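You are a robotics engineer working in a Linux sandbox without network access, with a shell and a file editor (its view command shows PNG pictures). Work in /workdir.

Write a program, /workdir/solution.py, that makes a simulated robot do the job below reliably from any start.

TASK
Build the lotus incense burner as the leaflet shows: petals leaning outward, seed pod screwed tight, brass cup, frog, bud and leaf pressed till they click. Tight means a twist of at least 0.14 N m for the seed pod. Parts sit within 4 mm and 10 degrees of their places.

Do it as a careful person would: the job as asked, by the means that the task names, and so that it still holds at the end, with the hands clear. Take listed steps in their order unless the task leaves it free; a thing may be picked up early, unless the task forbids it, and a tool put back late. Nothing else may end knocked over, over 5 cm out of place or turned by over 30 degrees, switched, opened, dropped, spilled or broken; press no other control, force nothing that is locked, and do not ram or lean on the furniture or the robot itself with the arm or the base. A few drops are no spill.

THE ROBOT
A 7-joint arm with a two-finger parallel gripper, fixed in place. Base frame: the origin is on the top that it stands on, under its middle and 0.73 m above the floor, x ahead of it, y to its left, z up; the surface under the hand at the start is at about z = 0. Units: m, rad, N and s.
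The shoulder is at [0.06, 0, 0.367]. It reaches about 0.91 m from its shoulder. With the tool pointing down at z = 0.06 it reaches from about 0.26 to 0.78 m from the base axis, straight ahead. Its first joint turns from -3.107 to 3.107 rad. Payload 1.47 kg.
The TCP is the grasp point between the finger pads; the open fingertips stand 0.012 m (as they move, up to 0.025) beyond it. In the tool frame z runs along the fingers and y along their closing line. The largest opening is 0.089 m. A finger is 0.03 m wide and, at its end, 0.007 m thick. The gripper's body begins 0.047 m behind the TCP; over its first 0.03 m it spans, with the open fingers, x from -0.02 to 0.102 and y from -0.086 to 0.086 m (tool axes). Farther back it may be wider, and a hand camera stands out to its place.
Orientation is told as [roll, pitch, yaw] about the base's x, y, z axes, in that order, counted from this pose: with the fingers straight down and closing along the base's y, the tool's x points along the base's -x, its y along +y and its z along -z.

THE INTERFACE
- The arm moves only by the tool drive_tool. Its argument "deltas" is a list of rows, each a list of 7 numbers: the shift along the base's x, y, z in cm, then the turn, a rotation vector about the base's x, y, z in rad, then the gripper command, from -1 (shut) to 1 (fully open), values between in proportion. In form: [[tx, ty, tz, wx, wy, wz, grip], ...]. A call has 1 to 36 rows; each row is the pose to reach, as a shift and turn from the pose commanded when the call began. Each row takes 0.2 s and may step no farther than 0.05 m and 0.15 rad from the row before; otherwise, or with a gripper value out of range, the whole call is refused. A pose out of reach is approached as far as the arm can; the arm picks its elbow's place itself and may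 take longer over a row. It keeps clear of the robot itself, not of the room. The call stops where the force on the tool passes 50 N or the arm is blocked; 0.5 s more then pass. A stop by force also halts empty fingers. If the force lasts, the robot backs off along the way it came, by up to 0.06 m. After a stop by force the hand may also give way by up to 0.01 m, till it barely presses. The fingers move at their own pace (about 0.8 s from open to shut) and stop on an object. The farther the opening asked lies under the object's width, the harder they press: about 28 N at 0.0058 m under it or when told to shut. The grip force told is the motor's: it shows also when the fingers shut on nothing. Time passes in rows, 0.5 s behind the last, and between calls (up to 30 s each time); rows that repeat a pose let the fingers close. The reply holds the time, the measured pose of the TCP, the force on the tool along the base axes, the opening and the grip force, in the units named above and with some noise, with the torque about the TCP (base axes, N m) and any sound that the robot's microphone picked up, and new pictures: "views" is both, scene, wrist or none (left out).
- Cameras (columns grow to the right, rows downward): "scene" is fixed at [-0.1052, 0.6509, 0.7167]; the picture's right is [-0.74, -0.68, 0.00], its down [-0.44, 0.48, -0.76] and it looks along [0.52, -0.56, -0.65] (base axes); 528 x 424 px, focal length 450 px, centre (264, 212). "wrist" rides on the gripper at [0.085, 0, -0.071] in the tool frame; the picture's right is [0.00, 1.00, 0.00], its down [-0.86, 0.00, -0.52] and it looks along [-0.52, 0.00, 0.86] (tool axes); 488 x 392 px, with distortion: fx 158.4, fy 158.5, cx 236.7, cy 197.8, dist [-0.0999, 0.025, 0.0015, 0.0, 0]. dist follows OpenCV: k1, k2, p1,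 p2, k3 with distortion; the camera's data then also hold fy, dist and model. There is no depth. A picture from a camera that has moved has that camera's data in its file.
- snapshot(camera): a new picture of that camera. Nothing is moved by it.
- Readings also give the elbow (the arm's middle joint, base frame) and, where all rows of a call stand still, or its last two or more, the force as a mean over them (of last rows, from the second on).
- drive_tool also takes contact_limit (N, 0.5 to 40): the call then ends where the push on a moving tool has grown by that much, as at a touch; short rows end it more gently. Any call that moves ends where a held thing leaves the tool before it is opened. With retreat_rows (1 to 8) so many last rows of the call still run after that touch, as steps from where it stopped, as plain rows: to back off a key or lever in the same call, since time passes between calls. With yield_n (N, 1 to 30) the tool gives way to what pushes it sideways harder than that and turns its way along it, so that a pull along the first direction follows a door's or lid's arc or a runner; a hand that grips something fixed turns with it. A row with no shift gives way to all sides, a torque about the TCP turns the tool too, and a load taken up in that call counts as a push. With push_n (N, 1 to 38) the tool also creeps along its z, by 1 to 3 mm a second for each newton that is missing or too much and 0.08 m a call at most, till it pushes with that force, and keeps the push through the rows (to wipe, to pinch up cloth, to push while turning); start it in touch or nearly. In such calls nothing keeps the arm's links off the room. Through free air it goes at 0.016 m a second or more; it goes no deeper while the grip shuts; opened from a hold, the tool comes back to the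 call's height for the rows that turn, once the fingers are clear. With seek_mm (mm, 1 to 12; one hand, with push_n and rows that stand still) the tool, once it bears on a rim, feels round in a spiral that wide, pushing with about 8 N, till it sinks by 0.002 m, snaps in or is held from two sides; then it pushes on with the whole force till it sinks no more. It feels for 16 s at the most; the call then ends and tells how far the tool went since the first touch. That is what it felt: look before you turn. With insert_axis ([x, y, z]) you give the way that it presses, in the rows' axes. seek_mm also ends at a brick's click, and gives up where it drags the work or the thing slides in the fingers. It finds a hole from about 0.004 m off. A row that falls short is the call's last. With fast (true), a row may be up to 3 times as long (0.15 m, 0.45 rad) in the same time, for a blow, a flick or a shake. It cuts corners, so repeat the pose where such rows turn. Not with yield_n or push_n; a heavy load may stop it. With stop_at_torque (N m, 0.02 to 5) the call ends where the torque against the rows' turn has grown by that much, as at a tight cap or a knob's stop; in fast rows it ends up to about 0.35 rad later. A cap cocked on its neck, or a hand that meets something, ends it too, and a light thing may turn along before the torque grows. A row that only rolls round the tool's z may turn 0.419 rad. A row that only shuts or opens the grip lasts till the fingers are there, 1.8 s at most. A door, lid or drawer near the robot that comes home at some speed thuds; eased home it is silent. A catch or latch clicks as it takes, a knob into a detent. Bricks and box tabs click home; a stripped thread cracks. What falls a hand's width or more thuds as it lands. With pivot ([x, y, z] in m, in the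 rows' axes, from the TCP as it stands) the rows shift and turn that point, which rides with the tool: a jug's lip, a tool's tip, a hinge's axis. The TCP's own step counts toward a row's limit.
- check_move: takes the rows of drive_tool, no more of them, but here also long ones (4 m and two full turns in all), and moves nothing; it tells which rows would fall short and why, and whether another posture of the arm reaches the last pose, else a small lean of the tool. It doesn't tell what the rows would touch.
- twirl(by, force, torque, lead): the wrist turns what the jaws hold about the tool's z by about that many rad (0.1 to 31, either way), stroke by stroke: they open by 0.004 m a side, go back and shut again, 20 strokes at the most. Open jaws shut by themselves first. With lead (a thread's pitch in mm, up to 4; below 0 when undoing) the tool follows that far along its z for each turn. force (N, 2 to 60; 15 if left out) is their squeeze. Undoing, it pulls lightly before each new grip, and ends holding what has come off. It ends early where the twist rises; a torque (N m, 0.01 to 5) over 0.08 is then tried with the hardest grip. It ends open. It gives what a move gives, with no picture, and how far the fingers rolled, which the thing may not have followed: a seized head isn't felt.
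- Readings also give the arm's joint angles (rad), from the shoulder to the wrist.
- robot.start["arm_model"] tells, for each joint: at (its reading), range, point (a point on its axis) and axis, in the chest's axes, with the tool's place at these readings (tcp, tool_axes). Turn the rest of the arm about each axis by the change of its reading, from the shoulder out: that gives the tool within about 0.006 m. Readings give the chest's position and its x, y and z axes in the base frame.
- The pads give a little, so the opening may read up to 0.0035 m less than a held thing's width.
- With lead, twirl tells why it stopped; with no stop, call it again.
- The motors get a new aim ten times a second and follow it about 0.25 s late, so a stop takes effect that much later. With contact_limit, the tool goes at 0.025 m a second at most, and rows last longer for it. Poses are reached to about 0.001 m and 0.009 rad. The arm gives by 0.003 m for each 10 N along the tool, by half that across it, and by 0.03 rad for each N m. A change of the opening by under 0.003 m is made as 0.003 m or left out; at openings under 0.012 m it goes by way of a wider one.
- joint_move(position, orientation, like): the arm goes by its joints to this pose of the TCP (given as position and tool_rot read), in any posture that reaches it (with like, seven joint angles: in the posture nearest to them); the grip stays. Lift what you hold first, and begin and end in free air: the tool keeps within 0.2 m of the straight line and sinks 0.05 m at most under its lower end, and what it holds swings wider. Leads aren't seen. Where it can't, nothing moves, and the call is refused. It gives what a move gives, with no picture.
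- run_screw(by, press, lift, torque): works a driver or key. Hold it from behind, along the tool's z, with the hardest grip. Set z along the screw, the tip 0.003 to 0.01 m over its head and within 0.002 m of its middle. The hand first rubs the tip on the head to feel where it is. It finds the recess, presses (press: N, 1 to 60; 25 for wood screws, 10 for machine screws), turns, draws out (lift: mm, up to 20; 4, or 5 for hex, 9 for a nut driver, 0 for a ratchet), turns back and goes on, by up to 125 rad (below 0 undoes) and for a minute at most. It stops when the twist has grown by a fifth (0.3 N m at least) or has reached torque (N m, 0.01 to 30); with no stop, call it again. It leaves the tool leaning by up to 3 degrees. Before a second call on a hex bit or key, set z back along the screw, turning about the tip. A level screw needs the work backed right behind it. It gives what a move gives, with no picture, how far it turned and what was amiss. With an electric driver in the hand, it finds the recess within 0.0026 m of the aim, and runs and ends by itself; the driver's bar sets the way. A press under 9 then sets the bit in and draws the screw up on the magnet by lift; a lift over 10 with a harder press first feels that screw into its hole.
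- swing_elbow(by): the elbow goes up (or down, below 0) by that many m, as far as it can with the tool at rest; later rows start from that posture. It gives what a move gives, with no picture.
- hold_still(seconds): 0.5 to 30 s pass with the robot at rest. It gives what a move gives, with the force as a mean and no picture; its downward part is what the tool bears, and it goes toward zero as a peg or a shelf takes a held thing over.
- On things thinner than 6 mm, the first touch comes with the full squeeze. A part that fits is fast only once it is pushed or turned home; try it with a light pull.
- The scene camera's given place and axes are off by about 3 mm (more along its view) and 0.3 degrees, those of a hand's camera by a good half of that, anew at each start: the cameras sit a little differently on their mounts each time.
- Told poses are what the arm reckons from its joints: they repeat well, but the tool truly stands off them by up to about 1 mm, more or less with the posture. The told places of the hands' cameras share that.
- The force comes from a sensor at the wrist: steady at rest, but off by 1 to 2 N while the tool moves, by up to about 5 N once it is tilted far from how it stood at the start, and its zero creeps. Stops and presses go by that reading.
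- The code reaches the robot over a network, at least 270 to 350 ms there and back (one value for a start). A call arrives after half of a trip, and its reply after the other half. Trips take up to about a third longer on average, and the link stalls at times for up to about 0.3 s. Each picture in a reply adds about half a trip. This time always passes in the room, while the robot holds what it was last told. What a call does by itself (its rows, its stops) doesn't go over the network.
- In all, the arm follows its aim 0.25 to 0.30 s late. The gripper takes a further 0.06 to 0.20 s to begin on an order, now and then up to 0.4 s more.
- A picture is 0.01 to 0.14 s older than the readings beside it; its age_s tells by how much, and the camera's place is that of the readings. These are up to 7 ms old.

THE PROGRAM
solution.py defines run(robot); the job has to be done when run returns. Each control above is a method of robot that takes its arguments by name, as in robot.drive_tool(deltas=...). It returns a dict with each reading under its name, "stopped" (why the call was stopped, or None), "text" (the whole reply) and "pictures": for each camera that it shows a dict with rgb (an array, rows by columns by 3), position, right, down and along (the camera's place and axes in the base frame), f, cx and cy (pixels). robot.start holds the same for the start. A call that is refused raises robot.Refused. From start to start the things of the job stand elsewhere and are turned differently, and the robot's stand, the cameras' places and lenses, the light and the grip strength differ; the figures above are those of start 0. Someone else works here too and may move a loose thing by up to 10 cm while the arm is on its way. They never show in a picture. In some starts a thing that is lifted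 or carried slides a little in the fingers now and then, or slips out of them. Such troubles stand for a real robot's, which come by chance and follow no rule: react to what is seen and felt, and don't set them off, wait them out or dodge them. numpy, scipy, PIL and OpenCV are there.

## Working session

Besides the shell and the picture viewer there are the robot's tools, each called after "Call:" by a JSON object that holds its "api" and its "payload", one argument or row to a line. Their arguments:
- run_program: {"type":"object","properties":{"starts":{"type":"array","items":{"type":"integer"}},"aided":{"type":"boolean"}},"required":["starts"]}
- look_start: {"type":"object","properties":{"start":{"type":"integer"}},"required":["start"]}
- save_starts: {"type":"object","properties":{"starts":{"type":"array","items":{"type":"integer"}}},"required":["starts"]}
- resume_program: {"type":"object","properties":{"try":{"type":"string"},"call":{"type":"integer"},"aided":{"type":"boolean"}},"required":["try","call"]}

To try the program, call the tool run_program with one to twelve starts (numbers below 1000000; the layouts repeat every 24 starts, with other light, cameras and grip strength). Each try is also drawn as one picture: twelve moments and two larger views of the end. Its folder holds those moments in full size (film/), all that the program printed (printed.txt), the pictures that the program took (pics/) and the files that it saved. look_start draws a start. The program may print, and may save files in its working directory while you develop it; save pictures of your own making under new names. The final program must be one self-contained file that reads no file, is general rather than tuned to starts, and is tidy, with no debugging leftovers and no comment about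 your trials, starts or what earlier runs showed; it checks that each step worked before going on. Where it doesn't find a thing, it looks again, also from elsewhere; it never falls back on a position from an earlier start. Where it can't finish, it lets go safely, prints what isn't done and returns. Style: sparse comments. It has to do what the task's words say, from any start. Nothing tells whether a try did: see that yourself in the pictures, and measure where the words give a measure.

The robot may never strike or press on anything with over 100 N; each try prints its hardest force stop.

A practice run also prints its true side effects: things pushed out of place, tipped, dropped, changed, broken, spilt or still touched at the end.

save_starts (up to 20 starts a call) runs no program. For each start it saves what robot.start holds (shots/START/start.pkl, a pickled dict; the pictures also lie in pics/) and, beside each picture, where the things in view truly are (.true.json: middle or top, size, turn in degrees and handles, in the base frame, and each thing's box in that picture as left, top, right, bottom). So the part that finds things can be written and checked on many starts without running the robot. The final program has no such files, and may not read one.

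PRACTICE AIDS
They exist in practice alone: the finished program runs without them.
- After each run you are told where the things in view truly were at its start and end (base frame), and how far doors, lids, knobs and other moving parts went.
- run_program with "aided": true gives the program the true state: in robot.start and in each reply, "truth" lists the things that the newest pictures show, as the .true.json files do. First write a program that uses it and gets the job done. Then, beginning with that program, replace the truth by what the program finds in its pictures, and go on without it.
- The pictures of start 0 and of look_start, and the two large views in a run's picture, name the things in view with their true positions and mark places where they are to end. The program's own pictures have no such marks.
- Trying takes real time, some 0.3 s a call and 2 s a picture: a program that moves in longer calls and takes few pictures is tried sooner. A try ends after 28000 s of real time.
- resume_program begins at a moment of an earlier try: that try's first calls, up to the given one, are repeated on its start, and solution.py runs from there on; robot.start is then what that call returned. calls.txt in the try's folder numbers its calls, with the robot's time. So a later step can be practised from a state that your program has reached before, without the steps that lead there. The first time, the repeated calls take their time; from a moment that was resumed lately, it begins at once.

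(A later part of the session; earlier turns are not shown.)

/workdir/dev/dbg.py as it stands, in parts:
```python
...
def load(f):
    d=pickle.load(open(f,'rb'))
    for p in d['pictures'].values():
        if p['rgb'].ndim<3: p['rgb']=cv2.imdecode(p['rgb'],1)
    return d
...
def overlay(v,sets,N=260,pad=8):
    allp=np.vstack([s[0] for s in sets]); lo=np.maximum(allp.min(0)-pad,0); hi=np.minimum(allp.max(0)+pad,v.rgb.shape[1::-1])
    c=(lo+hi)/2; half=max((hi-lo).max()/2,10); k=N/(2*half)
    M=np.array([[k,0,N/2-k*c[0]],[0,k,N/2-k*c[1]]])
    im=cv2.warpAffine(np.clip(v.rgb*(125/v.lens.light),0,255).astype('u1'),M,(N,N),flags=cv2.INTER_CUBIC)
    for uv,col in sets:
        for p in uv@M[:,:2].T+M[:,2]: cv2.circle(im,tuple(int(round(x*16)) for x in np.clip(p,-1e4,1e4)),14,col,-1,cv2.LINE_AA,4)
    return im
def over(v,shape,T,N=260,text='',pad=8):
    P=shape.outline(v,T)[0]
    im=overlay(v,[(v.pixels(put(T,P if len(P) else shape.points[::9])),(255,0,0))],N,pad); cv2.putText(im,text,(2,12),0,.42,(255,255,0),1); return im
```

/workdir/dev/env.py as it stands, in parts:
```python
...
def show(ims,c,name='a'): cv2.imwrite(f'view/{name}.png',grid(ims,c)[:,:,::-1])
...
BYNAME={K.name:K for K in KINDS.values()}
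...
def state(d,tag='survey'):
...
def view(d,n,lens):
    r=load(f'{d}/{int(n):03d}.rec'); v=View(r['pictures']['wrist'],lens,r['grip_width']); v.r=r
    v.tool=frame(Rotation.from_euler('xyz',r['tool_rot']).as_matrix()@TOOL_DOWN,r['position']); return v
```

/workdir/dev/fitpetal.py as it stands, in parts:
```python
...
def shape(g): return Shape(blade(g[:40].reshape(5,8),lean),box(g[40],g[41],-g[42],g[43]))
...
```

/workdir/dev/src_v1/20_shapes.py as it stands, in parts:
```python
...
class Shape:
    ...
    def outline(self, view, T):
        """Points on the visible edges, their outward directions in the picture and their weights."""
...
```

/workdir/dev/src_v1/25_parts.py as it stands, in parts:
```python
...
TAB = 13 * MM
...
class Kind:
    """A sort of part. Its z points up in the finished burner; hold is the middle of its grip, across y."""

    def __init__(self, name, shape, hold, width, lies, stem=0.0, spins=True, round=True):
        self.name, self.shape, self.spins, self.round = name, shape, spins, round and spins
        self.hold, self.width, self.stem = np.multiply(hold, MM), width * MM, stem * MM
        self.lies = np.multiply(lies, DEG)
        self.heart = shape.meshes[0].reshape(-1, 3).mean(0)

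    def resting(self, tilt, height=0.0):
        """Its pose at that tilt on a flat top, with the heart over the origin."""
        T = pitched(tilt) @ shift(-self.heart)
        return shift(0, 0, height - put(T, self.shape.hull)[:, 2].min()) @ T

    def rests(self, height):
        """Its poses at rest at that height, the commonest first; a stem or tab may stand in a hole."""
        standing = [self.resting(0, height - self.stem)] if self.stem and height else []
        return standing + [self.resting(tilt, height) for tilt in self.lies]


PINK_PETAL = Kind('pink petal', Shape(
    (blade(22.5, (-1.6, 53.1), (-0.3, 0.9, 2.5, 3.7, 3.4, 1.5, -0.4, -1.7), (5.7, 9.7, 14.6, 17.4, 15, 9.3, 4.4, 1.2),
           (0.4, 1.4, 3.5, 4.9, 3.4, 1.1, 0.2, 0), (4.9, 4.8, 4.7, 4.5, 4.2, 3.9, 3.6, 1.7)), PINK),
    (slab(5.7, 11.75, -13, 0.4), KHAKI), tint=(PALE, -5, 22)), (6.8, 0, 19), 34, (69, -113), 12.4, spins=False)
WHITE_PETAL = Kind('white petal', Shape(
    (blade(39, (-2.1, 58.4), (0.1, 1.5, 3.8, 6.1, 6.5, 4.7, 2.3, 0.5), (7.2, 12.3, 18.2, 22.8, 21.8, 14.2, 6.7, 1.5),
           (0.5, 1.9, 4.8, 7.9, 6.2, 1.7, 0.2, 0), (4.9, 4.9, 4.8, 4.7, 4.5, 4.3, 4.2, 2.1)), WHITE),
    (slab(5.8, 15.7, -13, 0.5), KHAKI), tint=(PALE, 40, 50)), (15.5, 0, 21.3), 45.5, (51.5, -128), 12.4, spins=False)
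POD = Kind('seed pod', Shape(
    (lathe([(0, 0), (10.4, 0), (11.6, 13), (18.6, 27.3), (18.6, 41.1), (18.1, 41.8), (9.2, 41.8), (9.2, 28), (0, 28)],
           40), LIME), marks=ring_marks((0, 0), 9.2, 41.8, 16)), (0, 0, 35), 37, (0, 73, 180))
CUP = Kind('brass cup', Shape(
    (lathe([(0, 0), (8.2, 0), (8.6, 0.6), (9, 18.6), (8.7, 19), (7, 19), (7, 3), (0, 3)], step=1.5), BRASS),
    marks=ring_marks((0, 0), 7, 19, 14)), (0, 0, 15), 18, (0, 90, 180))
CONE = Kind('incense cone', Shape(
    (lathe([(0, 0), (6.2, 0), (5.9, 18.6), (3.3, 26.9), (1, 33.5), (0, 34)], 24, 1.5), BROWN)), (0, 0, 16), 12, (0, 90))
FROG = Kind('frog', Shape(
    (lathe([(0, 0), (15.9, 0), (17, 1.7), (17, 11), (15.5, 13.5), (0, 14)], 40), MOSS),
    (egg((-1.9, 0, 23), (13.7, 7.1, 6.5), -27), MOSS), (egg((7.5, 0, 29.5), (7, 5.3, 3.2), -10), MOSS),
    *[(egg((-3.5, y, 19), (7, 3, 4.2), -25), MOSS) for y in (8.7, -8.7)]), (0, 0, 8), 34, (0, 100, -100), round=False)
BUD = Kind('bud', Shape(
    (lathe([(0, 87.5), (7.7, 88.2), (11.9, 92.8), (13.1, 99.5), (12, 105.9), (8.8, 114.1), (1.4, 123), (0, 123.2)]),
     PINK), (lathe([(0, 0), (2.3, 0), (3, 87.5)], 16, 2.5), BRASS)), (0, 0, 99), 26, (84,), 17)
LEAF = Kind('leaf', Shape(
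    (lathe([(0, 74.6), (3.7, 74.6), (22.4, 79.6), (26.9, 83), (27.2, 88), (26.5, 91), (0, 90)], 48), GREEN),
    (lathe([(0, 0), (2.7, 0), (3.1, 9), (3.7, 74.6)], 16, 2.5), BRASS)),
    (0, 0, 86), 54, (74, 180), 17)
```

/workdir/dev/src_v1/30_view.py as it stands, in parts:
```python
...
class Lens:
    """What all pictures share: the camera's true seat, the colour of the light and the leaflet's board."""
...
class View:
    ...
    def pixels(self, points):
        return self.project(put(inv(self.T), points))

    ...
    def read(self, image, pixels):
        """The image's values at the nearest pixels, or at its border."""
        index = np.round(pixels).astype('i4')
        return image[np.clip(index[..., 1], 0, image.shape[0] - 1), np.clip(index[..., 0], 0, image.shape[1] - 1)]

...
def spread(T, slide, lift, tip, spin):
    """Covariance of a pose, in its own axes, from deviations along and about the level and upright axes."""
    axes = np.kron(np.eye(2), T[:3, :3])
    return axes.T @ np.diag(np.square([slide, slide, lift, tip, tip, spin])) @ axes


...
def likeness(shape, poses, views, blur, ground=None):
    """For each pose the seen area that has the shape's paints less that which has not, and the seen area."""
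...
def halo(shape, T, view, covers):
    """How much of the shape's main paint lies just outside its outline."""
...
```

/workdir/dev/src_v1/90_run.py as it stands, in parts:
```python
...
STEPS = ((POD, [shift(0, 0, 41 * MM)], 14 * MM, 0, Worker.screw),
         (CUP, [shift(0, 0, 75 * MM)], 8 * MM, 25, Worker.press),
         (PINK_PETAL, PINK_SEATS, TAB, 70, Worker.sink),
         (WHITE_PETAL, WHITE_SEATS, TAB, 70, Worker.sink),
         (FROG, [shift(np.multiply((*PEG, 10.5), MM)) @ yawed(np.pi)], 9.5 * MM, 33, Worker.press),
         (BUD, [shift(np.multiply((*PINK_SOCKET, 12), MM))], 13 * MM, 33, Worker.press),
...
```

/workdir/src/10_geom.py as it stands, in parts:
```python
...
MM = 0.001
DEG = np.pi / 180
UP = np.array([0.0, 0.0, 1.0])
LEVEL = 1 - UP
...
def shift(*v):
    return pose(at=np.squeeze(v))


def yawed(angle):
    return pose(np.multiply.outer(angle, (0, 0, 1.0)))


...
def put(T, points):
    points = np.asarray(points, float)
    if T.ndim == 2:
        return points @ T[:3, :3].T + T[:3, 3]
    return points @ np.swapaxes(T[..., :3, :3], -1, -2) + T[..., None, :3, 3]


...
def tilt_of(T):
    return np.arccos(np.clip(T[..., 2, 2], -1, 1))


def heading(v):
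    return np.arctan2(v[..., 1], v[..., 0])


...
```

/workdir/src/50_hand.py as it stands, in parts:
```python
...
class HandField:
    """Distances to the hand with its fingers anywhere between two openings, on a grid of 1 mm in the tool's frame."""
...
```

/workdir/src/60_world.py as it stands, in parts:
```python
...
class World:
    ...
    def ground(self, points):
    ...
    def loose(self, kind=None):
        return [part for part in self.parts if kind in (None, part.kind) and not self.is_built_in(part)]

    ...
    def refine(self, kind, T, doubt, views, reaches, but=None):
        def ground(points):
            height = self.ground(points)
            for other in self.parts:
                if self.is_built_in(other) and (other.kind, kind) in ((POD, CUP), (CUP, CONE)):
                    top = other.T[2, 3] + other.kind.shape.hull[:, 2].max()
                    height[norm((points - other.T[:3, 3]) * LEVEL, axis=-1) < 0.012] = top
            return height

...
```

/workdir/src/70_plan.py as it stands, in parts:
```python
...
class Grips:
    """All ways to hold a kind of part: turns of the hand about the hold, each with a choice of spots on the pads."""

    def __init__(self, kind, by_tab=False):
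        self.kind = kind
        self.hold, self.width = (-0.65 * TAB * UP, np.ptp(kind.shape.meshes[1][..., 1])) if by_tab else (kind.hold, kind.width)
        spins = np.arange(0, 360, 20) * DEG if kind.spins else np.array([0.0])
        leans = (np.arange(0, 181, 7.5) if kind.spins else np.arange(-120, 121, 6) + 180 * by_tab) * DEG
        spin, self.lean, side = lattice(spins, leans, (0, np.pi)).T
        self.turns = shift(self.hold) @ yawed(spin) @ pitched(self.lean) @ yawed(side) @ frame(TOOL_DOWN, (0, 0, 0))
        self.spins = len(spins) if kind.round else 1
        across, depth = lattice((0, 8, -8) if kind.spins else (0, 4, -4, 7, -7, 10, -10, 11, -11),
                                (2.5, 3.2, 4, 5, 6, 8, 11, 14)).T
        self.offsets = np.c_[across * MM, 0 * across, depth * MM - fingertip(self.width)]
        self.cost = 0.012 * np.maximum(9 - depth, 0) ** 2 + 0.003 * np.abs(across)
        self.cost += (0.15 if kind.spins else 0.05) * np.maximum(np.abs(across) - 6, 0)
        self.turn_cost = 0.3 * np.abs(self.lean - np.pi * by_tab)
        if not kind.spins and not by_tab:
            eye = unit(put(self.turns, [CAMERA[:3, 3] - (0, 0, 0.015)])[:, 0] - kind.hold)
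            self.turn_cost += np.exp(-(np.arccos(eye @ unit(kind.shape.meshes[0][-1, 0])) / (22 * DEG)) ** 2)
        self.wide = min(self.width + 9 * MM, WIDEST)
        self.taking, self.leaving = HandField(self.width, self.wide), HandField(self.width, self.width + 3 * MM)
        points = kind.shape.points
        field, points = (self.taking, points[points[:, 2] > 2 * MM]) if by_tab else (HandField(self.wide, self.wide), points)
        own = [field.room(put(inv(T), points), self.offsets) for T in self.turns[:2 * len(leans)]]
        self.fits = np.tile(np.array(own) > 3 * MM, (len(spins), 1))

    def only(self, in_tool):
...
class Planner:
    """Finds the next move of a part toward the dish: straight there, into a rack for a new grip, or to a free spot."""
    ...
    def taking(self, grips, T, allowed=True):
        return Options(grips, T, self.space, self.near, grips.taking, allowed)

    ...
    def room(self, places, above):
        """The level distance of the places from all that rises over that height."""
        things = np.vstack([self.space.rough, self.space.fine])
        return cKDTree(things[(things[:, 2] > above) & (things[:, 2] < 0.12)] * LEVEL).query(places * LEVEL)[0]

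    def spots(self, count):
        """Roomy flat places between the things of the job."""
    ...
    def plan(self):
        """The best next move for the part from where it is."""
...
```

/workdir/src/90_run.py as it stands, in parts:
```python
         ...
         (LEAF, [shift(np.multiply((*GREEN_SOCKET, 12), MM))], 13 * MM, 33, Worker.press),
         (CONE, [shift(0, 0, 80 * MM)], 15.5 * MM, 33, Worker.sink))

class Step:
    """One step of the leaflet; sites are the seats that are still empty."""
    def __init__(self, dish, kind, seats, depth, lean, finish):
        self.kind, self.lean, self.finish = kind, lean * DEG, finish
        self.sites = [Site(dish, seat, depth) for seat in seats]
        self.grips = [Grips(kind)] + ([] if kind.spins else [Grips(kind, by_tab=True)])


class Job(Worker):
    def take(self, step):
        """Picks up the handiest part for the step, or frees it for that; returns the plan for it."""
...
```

```bash
cd /workdir && export OMP_NUM_THREADS=1 OPENBLAS_NUM_THREADS=1 && cat > /tmp/a.py <<'E'
exec(open('dev/env.py').read())
W,K=state('runs/017_start30','031')
def L(o): return sorted(set((o.grips.lean[:len(o.open)][o.open.any(1)]/DEG).round().astype(int).tolist()))
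for k,kind,tilts in((0,POD,[180,73,0]),(1,CUP,[180,90,0]),(6,LEAF,[180]),(7,CONE,[90,0]),(3,WHITE_PETAL,[-128])):
  st=Step(W.dish,*STEPS[k]); p=W.loose(kind)[0]; T0=p.T; P=Planner(K,st,p,W.q); spot=P.spots(1)[0]
  print(kind.name,spot,'end',L(P.ends[0]))
  for tilt in tilts:
    o=P.taking(st.grips[-1],shift(spot)@yawed(1.)@kind.resting(tilt*DEG)); l=L(o); print('  ',tilt,l[:1],l[-1:],len(l))
  print('  fits',sorted(set((st.grips[-1].lean[st.grips[-1].fits.any(1)]/DEG).round().astype(int).tolist()))[::3])
  if k<2: p.site=st.sites[0]; p.T=p.site.T
E
python /tmp/a.py
```

```text
seed pod [ 0.18 -0.36  0.02] end [0]
   180 [135] [180] 7
   73 [7] [112] 15
   0 [0] [75] 11
  fits [0, 22, 45, 68, 90, 112, 135, 158, 180]
brass cup [ 0.2  -0.38  0.02] end [0, 7, 15, 22]
   180 [172] [180] 2
   90 [38] [120] 12
   0 [0] [75] 11
  fits [0, 22, 45, 68, 90, 112, 135, 158, 180]
leaf [ 0.15 -0.36  0.02] end [0, 7, 15, 22, 30]
   180 [] [] 0
  fits [0, 22, 45, 68, 90, 112, 135, 158]
incense cone [ 0.2  -0.36  0.02] end []
   90 [60] [120] 9
   0 [0] [75] 11
  fits [0, 22, 45, 68, 90, 112, 135, 158, 180]
white petal [0.39 0.18 0.  ] end [-36, -30, -24, 0, 6, 12, 18, 24, 30, 36]
   -128 [72] [192] 20
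  fits [72, 90, 108, 126, 144, 162, 180, 198, 216, 234, 252, 270, 288]
```

```bash
cd /workdir && export OMP_NUM_THREADS=1 OPENBLAS_NUM_THREADS=1 && python - <<'E'
def edit(p,*pairs):
    s=open(p).read()
    for a,b in pairs:
        assert a in s,a
        s=s.replace(a,b)
    open(p,'w').write(s)
edit('/workdir/src/25_parts.py',
('''    """A sort of part. Its z points up in the finished burner; hold is the middle of its grip, across y."""

    def __init__(self, name, shape, hold, width, lies, stem=0.0, spins=True, round=True):''','''    """A sort of part. Its z points up in the finished burner.

    holds are (x, z, width across y) of the places to grip it: the first to fit it, the second only to turn it over.
    lies are the tilts at which it rests; stem is how deep it stands in a rack.
    """

    def __init__(self, name, shape, holds, lies, stem=0.0, spins=True, round=True):'''),
('''        self.hold, self.width, self.stem = np.multiply(hold, MM), width * MM, stem * MM
        self.lies = np.multiply(lies, DEG)
''','''        self.holds = [(np.array([x, 0, z]) * MM, width * MM) for x, z, width in holds]
        self.hold, self.stem, self.lies = self.holds[0][0], stem * MM, np.multiply(lies, DEG)
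'''),
("(6.8, 0, 19), 34, (69, -113)","\n    [(6.8, 19, 34), (0, -8.5, 11.7)], (69, -113)"),
("(15.5, 0, 21.3), 45.5, (51.5, -128)","\n    [(15.5, 21.3, 45.5), (0, -8.5, 15.7)], (51.5, -128)"),
("(0, 0, 35), 37,","[(0, 35, 37), (0, 7, 22.5)],"),
("(0, 0, 15), 18,","[(0, 15, 18), (0, 4, 17.5)],"),
("(0, 0, 16), 12,","[(0, 16, 12)],"),
("(0, 0, 8), 34,","[(0, 8, 34)],"),
("(0, 0, 99), 26,","[(0, 99, 26), (0, 55, 5.6)],"),
("(0, 0, 86), 54,","[(0, 86, 54), (0, 45, 6.8)],"))
edit('/workdir/src/70_plan.py',
('''    def __init__(self, kind, by_tab=False):
        self.kind = kind
        self.hold, self.width = (-0.65 * TAB * UP, np.ptp(kind.shape.meshes[1][..., 1])) if by_tab else (kind.hold, kind.width)
''','''    def __init__(self, kind, hold, width):
        self.kind, self.hold, self.width = kind, hold, width
        by_tab = hold[2] < 0
'''),
('''        points = kind.shape.points
        field, points = (self.taking, points[points[:, 2] > 2 * MM]) if by_tab else (HandField(self.wide, self.wide), points)
        own = [field.room(put(inv(T), points), self.offsets) for T in self.turns[:2 * len(leans)]]
        self.fits = np.tile(np.array(own) > 3 * MM, (len(spins), 1))
''','''        points, opened = kind.shape.points, HandField(self.wide, self.wide)
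        side = np.abs(points[:, 1]) if not kind.spins else norm(points[:, :2], axis=1)
        wider = points[side > width / 2 + 1.5 * MM]
        own = [np.minimum(opened.room(put(inv(T), points), self.offsets), self.taking.room(put(inv(T), wider), self.offsets))
               for T in self.turns[:2 * len(leans)]]
        self.fits = np.tile(np.array(own) > 2.5 * MM, (len(spins), 1))
'''))
edit('/workdir/src/90_run.py',
("[Grips(kind)] + ([] if kind.spins else [Grips(kind, by_tab=True)])","[Grips(kind, *hold) for hold in kind.holds]"),
("(CONE, [shift(0, 0, 80 * MM)], 15.5 * MM","(CONE, [shift(0, 0, 86 * MM)], 9.5 * MM"))
E
sed -i 's/, $/,/' src/25_parts.py
cat > /tmp/a.py <<'E'
exec(open('dev/env.py').read())
W,K=state('runs/017_start30','031')
for k,kind,tilts in((0,POD,[180]),(1,CUP,[180,90]),(4,FROG,[100]),(5,BUD,[84]),(6,LEAF,[180]),(7,CONE,[90]),(3,WHITE_PETAL,[-128]),(2,PINK_PETAL,[-113])):
  st=Step(W.dish,*STEPS[k]); p=W.loose(kind)[0]; T0=p.T;  spot=Planner(K,st,p,W.q).spots(1)[0]
  for tilt in tilts:
    p.T=shift(spot)@yawed(1.)@kind.resting(tilt*DEG); print(kind.name,end=' ')
    for i in range(4):
        t0=time.time(); P=Planner(K,st,p,W.q); pl=P.plan()
        print(round(tilt_of(p.T)/DEG),pl and f'({pl.cost:.1f} {180-tilt_of(pl.take[0])/DEG:.0f}/{180-tilt_of(pl.leave[0])/DEG:.0f} {time.time()-t0:.0f}s)',end=' ')
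        if pl is None or pl.site.fixture is W.dish: break
        p.T=pl.site.T
        if not kind.spins and not pl.site.fixture: p.T=shift(put(p.T,kind.heart)*LEVEL+W.ground(p.T[None,:3,3])[0]*UP)@yawed(heading(p.T[:3,1])-np.pi/2)@kind.resting(kind.lies[0])
    print()
  p.T=T0
  if k<2: p.site=st.sites[0]; p.T=p.site.T
E
python /tmp/a.py; dev/build.sh t
```

```text
seed pod 180 (7.1 45/62 10s) 73 (1.5 73/0 0s) 
brass cup 180 (9.0 30/60 17s) 90 (3.5 75/15 1s) 
brass cup 90 (6.8 22/67 4s) 0 (0.8 8/8 1s) 
frog 100 (7.2 25/75 5s) 0 (0.4 8/7 1s) 
bud 84 (3.0 54/30 2s) 
leaf 180 (4.8 67/38 7s) 74 (0.8 52/23 1s) 
incense cone 90 (7.7 15/75 3s) 0 (0.7 8/8 1s) 
white petal 128 (5.9 58/54 7s) 52 (0.8 34/18 1s) 
pink petal 113 (24.0 11/11 12s) 69 (4.5 27/42 3s) 0 (0.0 12/12 2s) 
```

Call:
{"api": "run_program", "payload": {
  "starts": [30,31,33]
}}

```text
start 30: the program ran to its end; ended at 2083 s after 945 calls; force stops 0; side effects: none; picture: runs/018_start30/film.png
truly, at the start (base frame, m): lotus leaf dish middle [0.294, -0.191, 0.028], turned -139.0 degrees; small pink petal middle [0.106, -0.265, 0.039], turned -45.0 degrees; small pink petal middle [-0.132, -0.22, 0.005], turned -62.0 degrees; small pink petal middle [0.281, -0.573, 0.005], turned -76.0 degrees; small pink petal middle [0.011, -0.525, 0.005], turned -168.0 degrees; small pink petal middle [0.17, -0.484, 0.005], turned 172.0 degrees; large white petal middle [0.521, 0.078, 0.037], turned -44.0 degrees; large white petal middle [0.235, 0.122, 0.006], turned -162.0 degrees; large white petal middle [0.418, -0.029, 0.037], turned -44.0 degrees; large white petal middle [0.397, 0.2, 0.006], turned 100.0 degrees; large white petal middle [0.498, -0.054, 0.037], turned -44.0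 degrees; incense cone middle [-0.08, -0.315, 0.017], turned -174.0 degrees; seed pod middle [0.199, -0.371, 0.041], turned 45.0 degrees; brass incense cup middle [-0.092, -0.422, 0.01], turned -13.0 degrees; lotus bud middle [0.118, -0.45, 0.066], turned -135.0 degrees; lotus leaf middle [0.604, -0.092, 0.015], turned 173.0 degrees
truly, at the end (base frame, m): lotus leaf dish middle [0.291, -0.188, 0.028], turned -140.0 degrees; small pink petal middle [0.257, -0.202, 0.06], turned -158.0 degrees; small pink petal middle [-0.132, -0.22, 0.005], turned -62.0 degrees; small pink petal middle [0.109, -0.313, 0.039], turned 138.0 degrees; small pink petal middle [0.034, -0.292, 0.039], turned 138.0 degrees; small pink petal middle [0.267, -0.161, 0.06], turned 130.0 degrees; large white petal middle [0.521, 0.078, 0.037], turned -44.0 degrees; large white petal middle [0.397, 0.2, 0.006], turned 100.0 degrees; large white petal middle [0.498, -0.054, 0.037], turned -44.0 degrees; incense cone middle [-0.08, -0.315, 0.017], turned -174.0 degrees; seed pod middle [0.291, -0.188, 0.062], turned 90.0 degrees; brass incense cup middle [0.291, -0.188, 0.086], turned 59.0 degrees; lotus bud middle [0.115, -0.44, 0.065], turned -139.0 degrees; lotus leaf middle [0.604, -0.092, 0.015], turned 173.0 degrees; burner frog middle [0.53, -0.11, 0.036], turned -134.0 degrees; petal rack middle [0.098, -0.349, 0.01], turned -132.0 degrees
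Not done: the pink petal and the steps after it.

start 31: the program ran to its end; ended at 1170 s after 452 calls; force stops 3, the hardest at 72 N; side effects: none; picture: runs/018_start31/film.png
truly, at the start (base frame, m): lotus leaf dish middle [0.287, 0.198, 0.028], turned -90.0 degrees; small pink petal middle [0.361, -0.289, 0.005], turned -138.0 degrees; small pink petal middle [0.312, -0.211, 0.005], turned -162.0 degrees; small pink petal middle [0.531, -0.211, 0.005], turned 8.0 degrees; small pink petal middle [0.235, -0.215, 0.004], turned 167.0 degrees; small pink petal middle [0.442, -0.036, 0.005], turned -97.0 degrees; large white petal middle [0.106, 0.508, 0.006], turned 102.0 degrees; large white petal middle [0.259, 0.449, 0.037], turned -1.0 degrees; large white petal middle [0.1, 0.39, 0.006], turned 51.0 degrees; large white petal middle [0.541, 0.53, 0.006], turned 31.0 degrees; large white petal middle [0.333, 0.411, 0.037], turned -1.0 degrees; incense cone middle [0.453, -0.13, 0.017], turned -156.0 degrees; seed pod middle [0.356, -0.017, 0.041], turned 84.0 degrees; brass incense cup middle [0.439, 0.296, 0.01], turned 78.0 degrees; lotus bud middle [0.345, -0.13, 0.066], turned -96.0 degrees; lotus leaf middle [0.396, 0.517, 0.05], turned -91.0 degrees
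truly, at the end (base frame, m): lotus leaf dish middle [0.265, 0.187, 0.028], turned -90.0 degrees; small pink petal middle [0.361, -0.289, 0.005], turned -138.0 degrees; small pink petal middle [0.312, -0.211, 0.005], turned -162.0 degrees; small pink petal middle [0.531, -0.211, 0.005], turned 8.0 degrees; small pink petal middle [0.235, -0.215, 0.004], turned 167.0 degrees; small pink petal middle [0.442, -0.036, 0.005], turned -97.0 degrees; large white petal middle [0.106, 0.508, 0.006], turned 102.0 degrees; large white petal middle [0.259, 0.449, 0.037], turned -1.0 degrees; large white petal middle [0.1, 0.39, 0.006], turned 51.0 degrees; large white petal middle [0.541, 0.53, 0.006], turned 31.0 degrees; large white petal middle [0.333, 0.411, 0.037], turned -1.0 degrees; seed pod middle [0.265, 0.187, 0.062], turned 155.0 degrees; brass incense cup middle [0.192, 0.301, 0.009], turned -39.0 degrees; lotus bud middle [0.345, -0.13, 0.066], turned -96.0 degrees; lotus leaf middle [0.396, 0.517, 0.05], turned -91.0 degrees; burner frog middle [0.394, 0.392, 0.036], turned -91.0 degrees
Not done: the brass cup and the steps after it.

start 33: the program ran to its end; ended at 1272 s after 464 calls; force stops 0; side effects: fountain plug was pushed out of place; picture: runs/018_start33/film.png
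truly, at the start (base frame, m): lotus leaf dish middle [0.269, 0.04, 0.028], turned -93.0 degrees; small pink petal middle [0.524, -0.269, 0.005], turned -141.0 degrees; small pink petal middle [0.418, -0.332, 0.005], turned 21.0 degrees; small pink petal middle [0.335, -0.333, 0.024], turned 127.0 degrees; small pink petal middle [0.379, -0.266, 0.005], turned 152.0 degrees; large white petal middle [0.232, 0.416, 0.021], turned -66.0 degrees; large white petal middle [0.04, 0.418, 0.006], turned 165.0 degrees; large white petal middle [0.012, 0.247, 0.006], turned -156.0 degrees; large white petal middle [0.271, 0.332, 0.037], turned 0.0 degrees; large white petal middle [0.441, 0.343, 0.006], turned 12.0 degrees; incense cone middle [0.397, -0.2, 0.017], turned -138.0 degrees; seed pod middle [0.319, -0.168, 0.041], turned 86.0 degrees; brass incense cup middle [0.446, -0.364, 0.01], turned -101.0 degrees; lotus bud middle [0.311, -0.281, 0.066], turned -94.0 degrees; lotus leaf middle [0.333, 0.365, 0.05], turned -90.0 degrees; burner frog middle [0.333, 0.24, 0.036], turned -90.0 degrees
truly, at the end (base frame, m): lotus leaf dish middle [0.262, 0.027, 0.028], turned -94.0 degrees; small pink petal middle [0.49, -0.486, 0.005], turned -155.0 degrees; small pink petal middle [0.393, -0.372, 0.005], turned -82.0 degrees; small pink petal middle [0.335, -0.335, 0.024], turned 127.0 degrees; small pink petal middle [0.067, -0.347, 0.005], turned -101.0 degrees; small pink petal middle [0.379, -0.266, 0.005], turned 152.0 degrees; large white petal middle [0.233, 0.415, 0.006], turned -64.0 degrees; large white petal middle [0.04, 0.418, 0.006], turned 165.0 degrees; large white petal middle [0.012, 0.247, 0.006], turned -156.0 degrees; large white petal middle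 [0.29, 0.294, 0.037], turned -12.0 degrees; large white petal middle [0.438, 0.342, 0.006], turned -13.0 degrees; incense cone middle [0.397, -0.2, 0.017], turned -138.0 degrees; seed pod middle [0.262, 0.027, 0.062], turned 166.0 degrees; brass incense cup middle [0.209, 0.316, 0.03], turned -61.0 degrees; lotus bud middle [0.311, -0.286, 0.065], turned -95.0 degrees; lotus leaf middle [0.358, 0.309, 0.05], turned -94.0 degrees
Not done: the brass cup and the steps after it.
```

```bash
cd /workdir
sed -n 1,28p runs/018_start31/log.txt | cut -c1-150; echo ...; grep -c . runs/018_start3*/log.txt; grep -h '^end' runs/018_start3*/log.txt; echo; sed -n 4,40p runs/018_start33/log.txt | cut -c1-130
```

```text
survey 60.6 2 se89/1 bu60/2 le82/1 fr71/1 pi89/70 pi85/70 pi81/114 pi87/70 pi88/69 wh88/1 wh88/51 wh89/51 wh92/51 wh48/45 br67/1 in77/0
#15 c34 t91 seed pod 354,-17,21 t2 y-127 m0.87 v2
  plan 0.5 dish 286,198,41 t0 y0 lean 2 0 pad 0,-0,13  in 0s
  held #18 w36.8 s0.81 -0.3,-0.2,14.2 -2,-2,1
   #19 h78.6 1.1,0.7 r 2.3,-1.7 s73 f92 F 0,-0,-0 
   #20 h36.0 -0.4,0.1 r 0.0,-0.2 s80 f92 F -0,0,-0 
   #21 h18.5 0.2,-0.6 r 0.1,-0.2 s75 f92 F 0,-0,0 
   #22 h4.0 0.5,0.1 r 0.5,-0.8 s22 f89 F -1,0,-1 L3
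     fingers rolled: 9.006
     fingers rolled: 9.006
     fingers rolled: 0.524 stopped: the twist at the wrist rose to the torque asked for
#26 c64 t231 brass cup 439,296,0 t0 y-111 m0.66 v2
  plan 0.6 dish 287,198,77 t0 y0 lean 0 0 pad -0,0,22  in 0s
  confirm #26 0.7,0.4,-1.2
! #28 c72 advance the brass cup has moved
#31 c78 t260 brass cup 438,296,0 t0 y-31 m0.66 v2
  plan 1.1 dish 287,198,77 t0 y0 lean 0 0 pad -0,0,22  in 0s
  confirm #31 0.5,0.6,-0.7
  confirm #32 0.4,-0.0,-1.1
  held #34 w18.1 s0.76 -1.4,-0.4,22.2 2,-0,0
   #35 h80.1 2.5,-0.1 r -1.5,1.4 s78 f91 F 0,0,0 
   #36 h28.3 -0.5,-0.3 r -0.3,-0.2 s70 f91 F 0,0,0 
   #37 h10.2 -0.6,0.2 r -0.1,0.3 s71 f90 F -0,0,0 
   #38 h5.1 0.5,0.6 r -0.3,-0.7 s80 f92 F 0,0,0 L3
   #39 h5.2 0.6,0.8 r -0.3,-0.7 s82 f91 F -0,0,0 L6
   #40 h5.0 0.6,0.7 r -0.2,-0.7 s81 f90 F -0,0,1 L9
   #41 h9.3 0.6,0.9 r 0.0,-0.3 s67 f91 F 0,0,-0 
   #42 h3.8 0.6,-0.8 r -0.3,-0.8 s83 f90 F 0,-0,0 L3
...
runs/018_start30/log.txt:465
runs/018_start31/log.txt:419
runs/018_start33/log.txt:433
end 2082.5 cpu 198 mem 618
end 1170.0 cpu 93 mem 605
end 1271.5 cpu 264 mem 587

  held #19 w36.8 s0.76 0.7,1.5,13.2 2,-2,-1
! #19 c44 advance the robot refuses (it found no way there; nothing moved)
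  replan -1.6 dish 268,40,41 t0 y-3 lean None 4 pad 1,2,13  in 0s
! #20 c47 advance the robot refuses (it found no way there; nothing moved)
  replan -1.5 dish 268,40,41 t0 y-3 lean None 4 pad 1,1,13  in 0s
! #21 c50 advance the robot refuses (it found no way there; nothing moved)
  replan -1.6 dish 268,40,41 t0 y-3 lean None 4 pad 1,1,13  out 0s
   #23 h80.0 -0.7,0.0 r -0.8,0.6 s71 f89 F 0,-0,-1 
   #24 h36.2 0.0,-0.2 r 0.6,-0.5 s81 f90 F 0,0,-1 
   #25 h18.1 0.1,0.5 r -0.1,-0.3 s74 f89 F 0,0,-1 
   #26 h4.9 0.1,0.0 r 1.5,-0.8 s75 f86 F -3,-0,-0 L3
     fingers rolled: 9.006
     fingers rolled: 9.006
     fingers rolled: 0.524 stopped: the twist at the wrist rose to the torque asked for
#30 c71 t251 brass cup 445,-363,-0 t0 y176 m0.51 v2
  plan 0.8 dish 267,41,77 t0 y-4 lean 23 23 pad 8,-0,23  out 0s
  held #33 w18.0 s0.68 6.9,0.7,24.8 -2,4,-3
   #34 h80.0 -2.3,-0.2 r 5.4,-1.5 s73 f92 F 0,-0,-1 
   #35 h27.1 -0.1,0.2 r 0.7,-0.2 s66 f88 F 1,-0,-1 
   #36 h10.3 0.0,0.3 r 0.1,-0.3 s74 f86 F 0,-0,-1 
   #37 h4.2 -0.4,-0.6 r -0.9,0.6 s79 f86 F 0,-0,-0 L3
   #38 h4.5 -0.2,-0.5 r -0.9,0.6 s81 f85 F 0,-0,1 L6
   #39 h4.4 -0.3,-0.5 r -1.2,0.6 s83 f86 F 0,-0,1 L9
   #40 h9.2 -0.3,-0.5 r -0.2,0.5 s74 f85 F 1,-0,-1 
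   #41 h4.9 0.2,-0.2 r -1.1,0.0 s76 f84 F 0,-0,-0 L3
   #42 h4.9 0.2,-0.2 r -1.1,0.0 s75 f84 F 0,-0,0 L6
   #43 h4.4 -0.3,-0.2 r -1.1,-0.0 s82 f85 F 0,-0,1 L9
   #44 h8.9 -0.2,-0.2 r -0.3,-0.1 s77 f84 F 1,-1,-1 
   #45 h5.4 0.5,0.5 r -0.6,0.1 s84 f84 F 0,-0,-0 L3
   #46 h5.5 0.7,0.5 r -0.5,0.0 s80 f84 F 0,-0,0 L6
   #47 h8.8 0.9,0.6 r 0.7,-0.2 s76 f85 F 0,-0,-0 
   #48 h4.6 -0.2,-1.1 r -1.5,0.6 s82 f85 F 0,-0,-0 L3
   #49 h4.6 -0.1,-1.0 r -1.4,0.5 s83 f85 F 0,-0,0 L6
   #50 h4.1 -0.6,-0.9 r -1.4,0.6 s82 f86 F 0,-0,0 L9
   #51 h0.3 -1.4,-0.5 r -2.4,0.8 s78 f85 F -1,-0,4 L18
   #52 h-0.7 -1.7,-0.6 r -4.5,0.9 s84 f84 F -1,-0,5 L18
   #53 h1.9 -1.7,-1.4 r 0.2,-2.7 s24 f85 F -1,-0,5 L18
```

```bash
cd /workdir && sed -n 29,46p runs/018_start31/log.txt | cut -c1-90; echo; sed -n 41,50p runs/018_start33/log.txt | cut -c1-90;  grep -n -m3 'heard' runs/018_start3[13]/log.txt; echo; grep -v '^   #\|confirm' runs/018_start30/log.txt | cut -c1-100 | sed -n 7,62p
```

```text
   #43 h3.4 0.7,-1.0 r -0.3,-0.7 s82 f91 F 0,-0,0 L6
   #44 h3.5 0.7,-0.9 r -0.2,-0.6 s82 f90 F 0,-1,1 L9
   #45 h0.7 2.4,-3.7 r 2.2,-0.1 s38 f91 F 1,-3,2 L18
   #46 h-3.2 2.5,-3.3 r 14.2,8.6 s35 f90 F 1,-1,1 L18
   #47 h-3.9 2.5,-3.7 r 13.4,9.4 s0 f92 F 1,-2,2 L18
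   #48 h-5.6 3.3,-5.3 r 18.7,13.4 s0 f91 F 0,0,2 L27
   #49 h-5.6 3.3,-5.2 r 18.9,13.6 s95 f91 F -0,0,1 L27
   #50 h-5.6 3.3,-5.2 r 18.9,13.6 s96 f92 F -0,0,1 L34
   #51 h-5.5 3.4,-5.2 r 18.9,13.6 s93 f91 F -0,-0,2 L40
   #52 h12.1 1.7,-2.0 r 21.3,13.8 s24 f89 F 0,0,0 
   #53 h3.7 -0.4,0.8 r 0.2,-0.1 s99 f87 F 1,0,1 L3
   #54 h3.7 -0.4,0.7 r -0.1,-0.1 s99 f87 F 0,0,1 L6
   #55 h3.7 -0.5,1.0 r -0.0,-0.1 s100 f87 F 0,0,1 L9
   #56 h3.7 -0.4,1.1 r -0.3,-0.4 s100 f87 F 1,0,0 L18
   #57 h3.2 -0.3,1.2 r -1.4,-1.0 s94 f86 F 0,0,1 L27
   #58 h3.2 -0.1,1.1 r -1.3,-1.1 s94 f87 F -0,0,2 L34
   #59 h3.6 0.7,0.4 r -3.0,-4.4 s17 f86 F -0,1,2 L40
   #60 h8.7 0.9,-0.8 r -3.1,-4.3 s86 f88 F 1,0,0 

   #54 h1.7 -1.7,-1.4 r 0.0,-2.6 s94 f85 F -1,-0,6 L27
   #55 h1.5 -1.5,-1.3 r 0.8,-2.5 s85 f84 F -2,-1,6 L34
   #56 h1.3 -1.6,-1.4 r 0.0,-2.7 s97 f85 F -1,-0,6 L40
   #57 h5.5 -5.4,-2.1 r -4.6,1.0 s69 f86 F 1,-1,-0 
   #58 h3.9 0.3,1.2 r -0.0,-0.1 s85 f87 F 1,0,-0 L3
   #59 h3.9 0.3,1.2 r -0.0,-0.1 s85 f86 F 1,-0,-0 L6
   #60 h3.8 0.4,1.2 r -0.0,-0.1 s87 f87 F 1,-0,-0 L9
   #61 h3.4 0.0,1.2 r -0.0,-0.1 s89 f87 F 0,-0,-0 L18
   #62 h3.0 -4.4,-0.8 r -14.3,2.6 s35 f86 F 1,0,1 L27
   #63 h3.2 -4.1,-1.1 r -9.6,1.1 s0 f86 F 0,0,1 L34

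     fingers rolled: 0.524 stopped: the twist at the wrist rose to the torque asked for
#27 c63 t233 brass cup -93,-421,-0 t1 y-164 m0.75 v2
  plan 0.7 dish 292,-190,77 t0 y-49 lean 8 8 pad 0,-0,23  out 0s
  held #30 w17.6 s0.77 -1.1,1.3,21.7 1,-1,-1
     heard: snap
#45 c97 t304 pink petal 99,-258,20 t3 y-46 m0.85 v2
  plan 0.1 dish 266,-198,41 t0 y-158 lean 27 24 pad -4,0,17  out 0s
  held #48 w33.6 s0.80 -3.8,1.3,16.5 0,1,-2
  seated #53 True s0.92 0.6,0.5,-0.4 r 0.3,3.4,-0.1
#56 c123 t358 pink petal 275,-553,7 t70 y-77 m0.89 v2
  plan 8.1 spot 54,-364,29 t69 y-160 lean 4 3 pad -4,0,20  in 11s
  held #59 w33.2 s0.90 -5.0,0.0,19.9 -2,-0,0
  found #65 54,-365,27 t70 y-162 m0.87
#68 c160 t444 pink petal 30,-520,6 t69 y-169 m0.91 v2
  plan 7.4 spot 204,-367,29 t69 y160 lean 9 9 pad 4,-0,21  in 6s
  held #71 w32.8 s0.88 4.1,0.7,18.9 -10,-1,3
  found #77 203,-367,27 t70 y161 m0.86
#80 c195 t515 pink petal 189,-487,6 t69 y169 m0.88 v2
  plan 7.9 spot 460,34,29 t69 y-40 lean 3 3 pad -10,-0,20  in 5s
  held #83 w33.2 s0.86 -9.0,0.8,18.7 -1,0,-0
  found #89 458,32,25 t68 y-40 m0.88
#92 c230 t591 pink petal 458,32,25 t68 y-38 m0.88 v2
  plan 3.5 rack 123,-331,20 t0 y135 lean 38 30 pad -11,-0,22  in 2s
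! #93 c235 advance the pink petal has moved
#96 c241 t618 pink petal 54,-365,26 t70 y-164 m0.88 v2
  plan 3.3 rack 123,-331,20 t0 y135 lean 58 12 pad -11,-0,20  in 2s
  held #99 w34.0 s0.81 -10.7,0.4,19.9 -0,-1,-1
! #106 forgot pink petal 123,-332,20 t0 y135
! #106 c268 advance the pink petal is not where it was
#109 c272 t683 pink petal 203,-367,26 t70 y161 m0.87 v2
  plan 4.3 rack 123,-332,20 t0 y135 lean 28 42 pad -7,0,22  in 2s
  held #112 w34.4 s0.95 -6.1,0.7,21.3 0,-0,-0
     the wrist leant on something, up to 10 N
     the wrist leant on something, up to 5 N
     the wrist leant on something, up to 10 N
! #143 c331 advance the pink petal does not go in
  replan 6.3 spot 154,-358,29 t69 y0 lean None 1 pad -5,1,21  in 4s
  found #150 152,-359,27 t69 y-2 m0.88
#153 c354 t844 pink petal 152,-359,26 t68 y-5 m0.87 v2
  plan 3.6 rack 50,-307,21 t1 y134 lean 44 24 pad -11,-0,20  in 2s
  held #156 w34.0 s0.79 -11.4,1.2,20.0 -0,0,0
! #176 forgot pink petal 49,-307,20 t0 y137
! #176 c397 advance the pink petal is not where it was
#179 c403 t947 pink petal -142,-201,7 t69 y-61 m0.90 v2
! no plan 0s
! #180 forgot pink petal 124,-329,20 t2 y138
! #180 c407 advance the pink petal is not where it was
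! #182 forgot pink petal 56,-272,7 t88 y-27
! #182 c413 advance the pink petal is not where it was
! #184 forgot pink petal 126,-330,17 t51 y-41
! #184 c419 advance the pink petal is not where it was
#187 c426 t1002 pink petal -142,-201,6 t69 y-64 m0.89 v2
! no plan 0s
! #188 forgot pink petal 459,32,25 t68 y-38
! #188 c431 advance the pink petal is not where it was
#191 c437 t1028 pink petal 518,-9,26 t69 y-35 m0.87 v2
```

```bash
cd /workdir && export OMP_NUM_THREADS=1 OPENBLAS_NUM_THREADS=1 && cat > dev/obs.py <<'E'
exec(open('dev/env.py').read())
# usage: obs.py RUN n.. : zoom on the held part with its fitted outline (raw beside it if RAW=1)
ims=[]
for a in sys.argv[1:]:
    if not a.isdigit(): d=glob.glob('runs/'+a.replace('/','_start'))[0]; O=pickle.load(open(d+'/obs.pkl','rb')); continue
    n=int(a); r=load(f'{d}/{n:03d}.rec'); L=Lens(); L.light,L.correction=r['light'],r['corr']; v=view(d,n,L)
    name,T,S=O[n]; sh=BYNAME[name].shape; P=sh.outline(v,T)[0][::2]
    im=overlay(v,[(v.pixels(put(T,P)),(255,0,0))],int(os.environ.get('N',240)),int(os.environ.get('PAD',22))); cv2.putText(im,a,(2,12),0,.45,(255,255,0),1); ims.append(im)
show(ims,min(len(ims),6))
E
python dev/obs.py 018/31 42 44 45 46 48 51 018/33 37 50 51 52 53 56; grep -A14 '^  held #30' runs/018_start30/log.txt | cut -c1-80
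```

```text
  held #30 w17.6 s0.77 -1.1,1.3,21.7 1,-1,-1
   #31 h82.1 1.2,0.5 r 1.1,1.3 s91 f94 F 0,-0,0 
   #32 h28.3 -0.3,0.8 r 0.7,-0.8 s72 f93 F 0,-0,-0 
   #33 h10.1 -0.1,-0.4 r -0.5,-0.1 s70 f91 F -0,-0,-0 
   #34 h4.9 0.3,-0.1 r 0.2,-0.5 s63 f90 F 0,0,0 L3
   #35 h4.8 0.3,-0.1 r 0.3,-0.6 s63 f90 F 0,0,0 L6
   #36 h4.3 0.1,-0.1 r 0.3,-0.8 s59 f91 F 0,0,0 L9
   #37 h9.8 -0.0,0.0 r 0.1,-0.1 s75 f91 F -0,0,-0 
   #38 h4.6 0.3,0.1 r 0.4,-0.4 s63 f90 F -0,0,0 L3
   #39 h4.5 0.1,0.1 r 0.3,-0.3 s60 f90 F -0,0,0 L6
   #40 h4.3 -0.1,0.1 r 0.2,-0.2 s63 f90 F -0,0,0 L9
     heard: snap
   #41 h-0.8 -0.3,0.1 r 0.8,-1.4 s18 f89 F 0,-1,-3 L18
#45 c97 t304 pink petal 99,-258,20 t3 y-46 m0.85 v2
  plan 0.1 dish 266,-198,41 t0 y-158 lean 27 24 pad -4,0,17  out 0s
```

View /workdir/view/a.png

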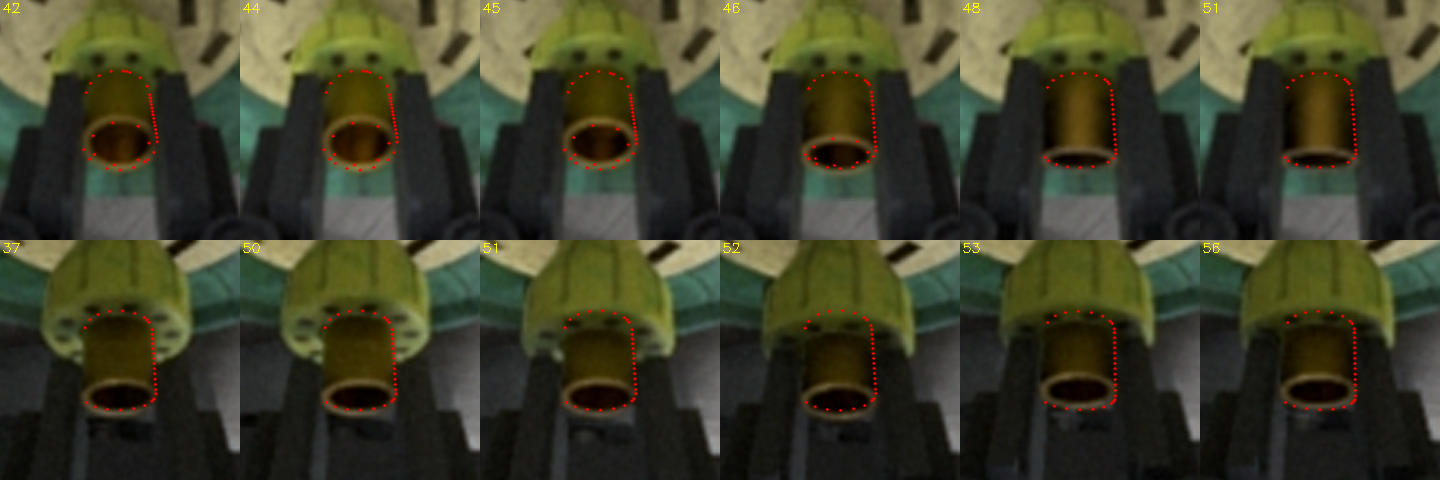

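```bash
cd /workdir && export OMP_NUM_THREADS=1 OPENBLAS_NUM_THREADS=1
sed -n '/^  held #112/,/^! #143/p' runs/018_start30/log.txt | cut -c1-80 | sed -n 2,16p; cat > /tmp/a.py <<'E'
exec(open('dev/env.py').read())
d='runs/018_start30'; W,K=state(d,'109'); O=pickle.load(open(d+'/obs.pkl','rb')); ims=[]
for ns,o in(((105,106),103),((175,176),173)):
    V=[view(d,n,W.lens) for n in ns]; T=O[max(k for k in O if k<ns[0])][2]; S=PINK_PETAL.shape
    W.parts=[p for p in W.parts if norm(p.T[:3,3]-T[:3,3])>.03]
    s=W.refine(PINK_PETAL,T,spread(T,3*MM,1*MM,.05,.15),V,(3,3,2,1.5)); sc,tot=likeness(S,s.T[None],V,0,W.ground)
    print(s.merit,s.support,sc/tot,[halo(S,s.T,v,[]) for v in V])
    ims+=[over(v,S,s.T,240) for v in V]
ims+=[cv2.resize(view(d,n,W.lens).rgb[:330,80:410],(240,240)) for n in(116,118)]
show(ims,6)
E
python /tmp/a.py
```

```text
   #113 h79.3 -1.5,0.9 r 0.3,0.8,-0.1 s20 f83 F -0,0,-0 
   #114 h35.4 -0.1,-0.6 r 0.0,0.9,-0.1 s83 f84 F -0,0,-0 
   #115 h17.6 -1.6,-0.5 r -0.8,1.1,0.2 s42 f80 F 1,-2,2 
   #116 h12.3 -3.1,-0.0 r 0.0,5.0,0.2 s72 f90 F 1,-0,0 L3
   #117 h16.8 -3.1,0.4 r 0.0,6.8,0.2 s78 f79 F 1,-0,-0 
   #118 h13.0 -6.9,-0.4 r 0.4,10.8,-0.7 s36 f65 F 0,-0,0 L3
   #119 h16.1 -5.1,-0.0 r 0.3,10.7,-0.9 s68 f48 F 0,-0,0 
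   #120 h13.2 -2.5,-0.7 r 0.0,1.6,0.1 s4 f0 F 0,0,1 L3
   #121 h16.0 -2.0,0.0 r -0.0,2.6,-0.0 s9 f0 F -0,1,-0 
   #122 h16.5 0.0,0.9 r -0.3,1.1,-0.1 s7 f0 F -0,2,1 L3
   #123 h17.7 0.4,0.5 r -0.3,0.7,0.1 s6 f0 F -0,1,-0 
     the wrist leant on something, up to 10 N
   #124 h17.9 -1.1,-0.6 r 0.2,1.1,-0.0 s4 f0 F -1,1,-1 L3
     the wrist leant on something, up to 5 N
   #125 h19.2 -1.1,-0.4 r 0.0,1.1,-0.1 s5 f0 F 0,1,-0 
0.4411683097494059 0.8389064992251147 [0.05] [np.float64(1.1324785790496323e-12), np.float64(0.0067404073361659045)]
0.4231956502220505 0.8767231534861651 [-0.03] [np.float64(0.004193154055918176), np.float64(7.862626570901793e-21)]
```

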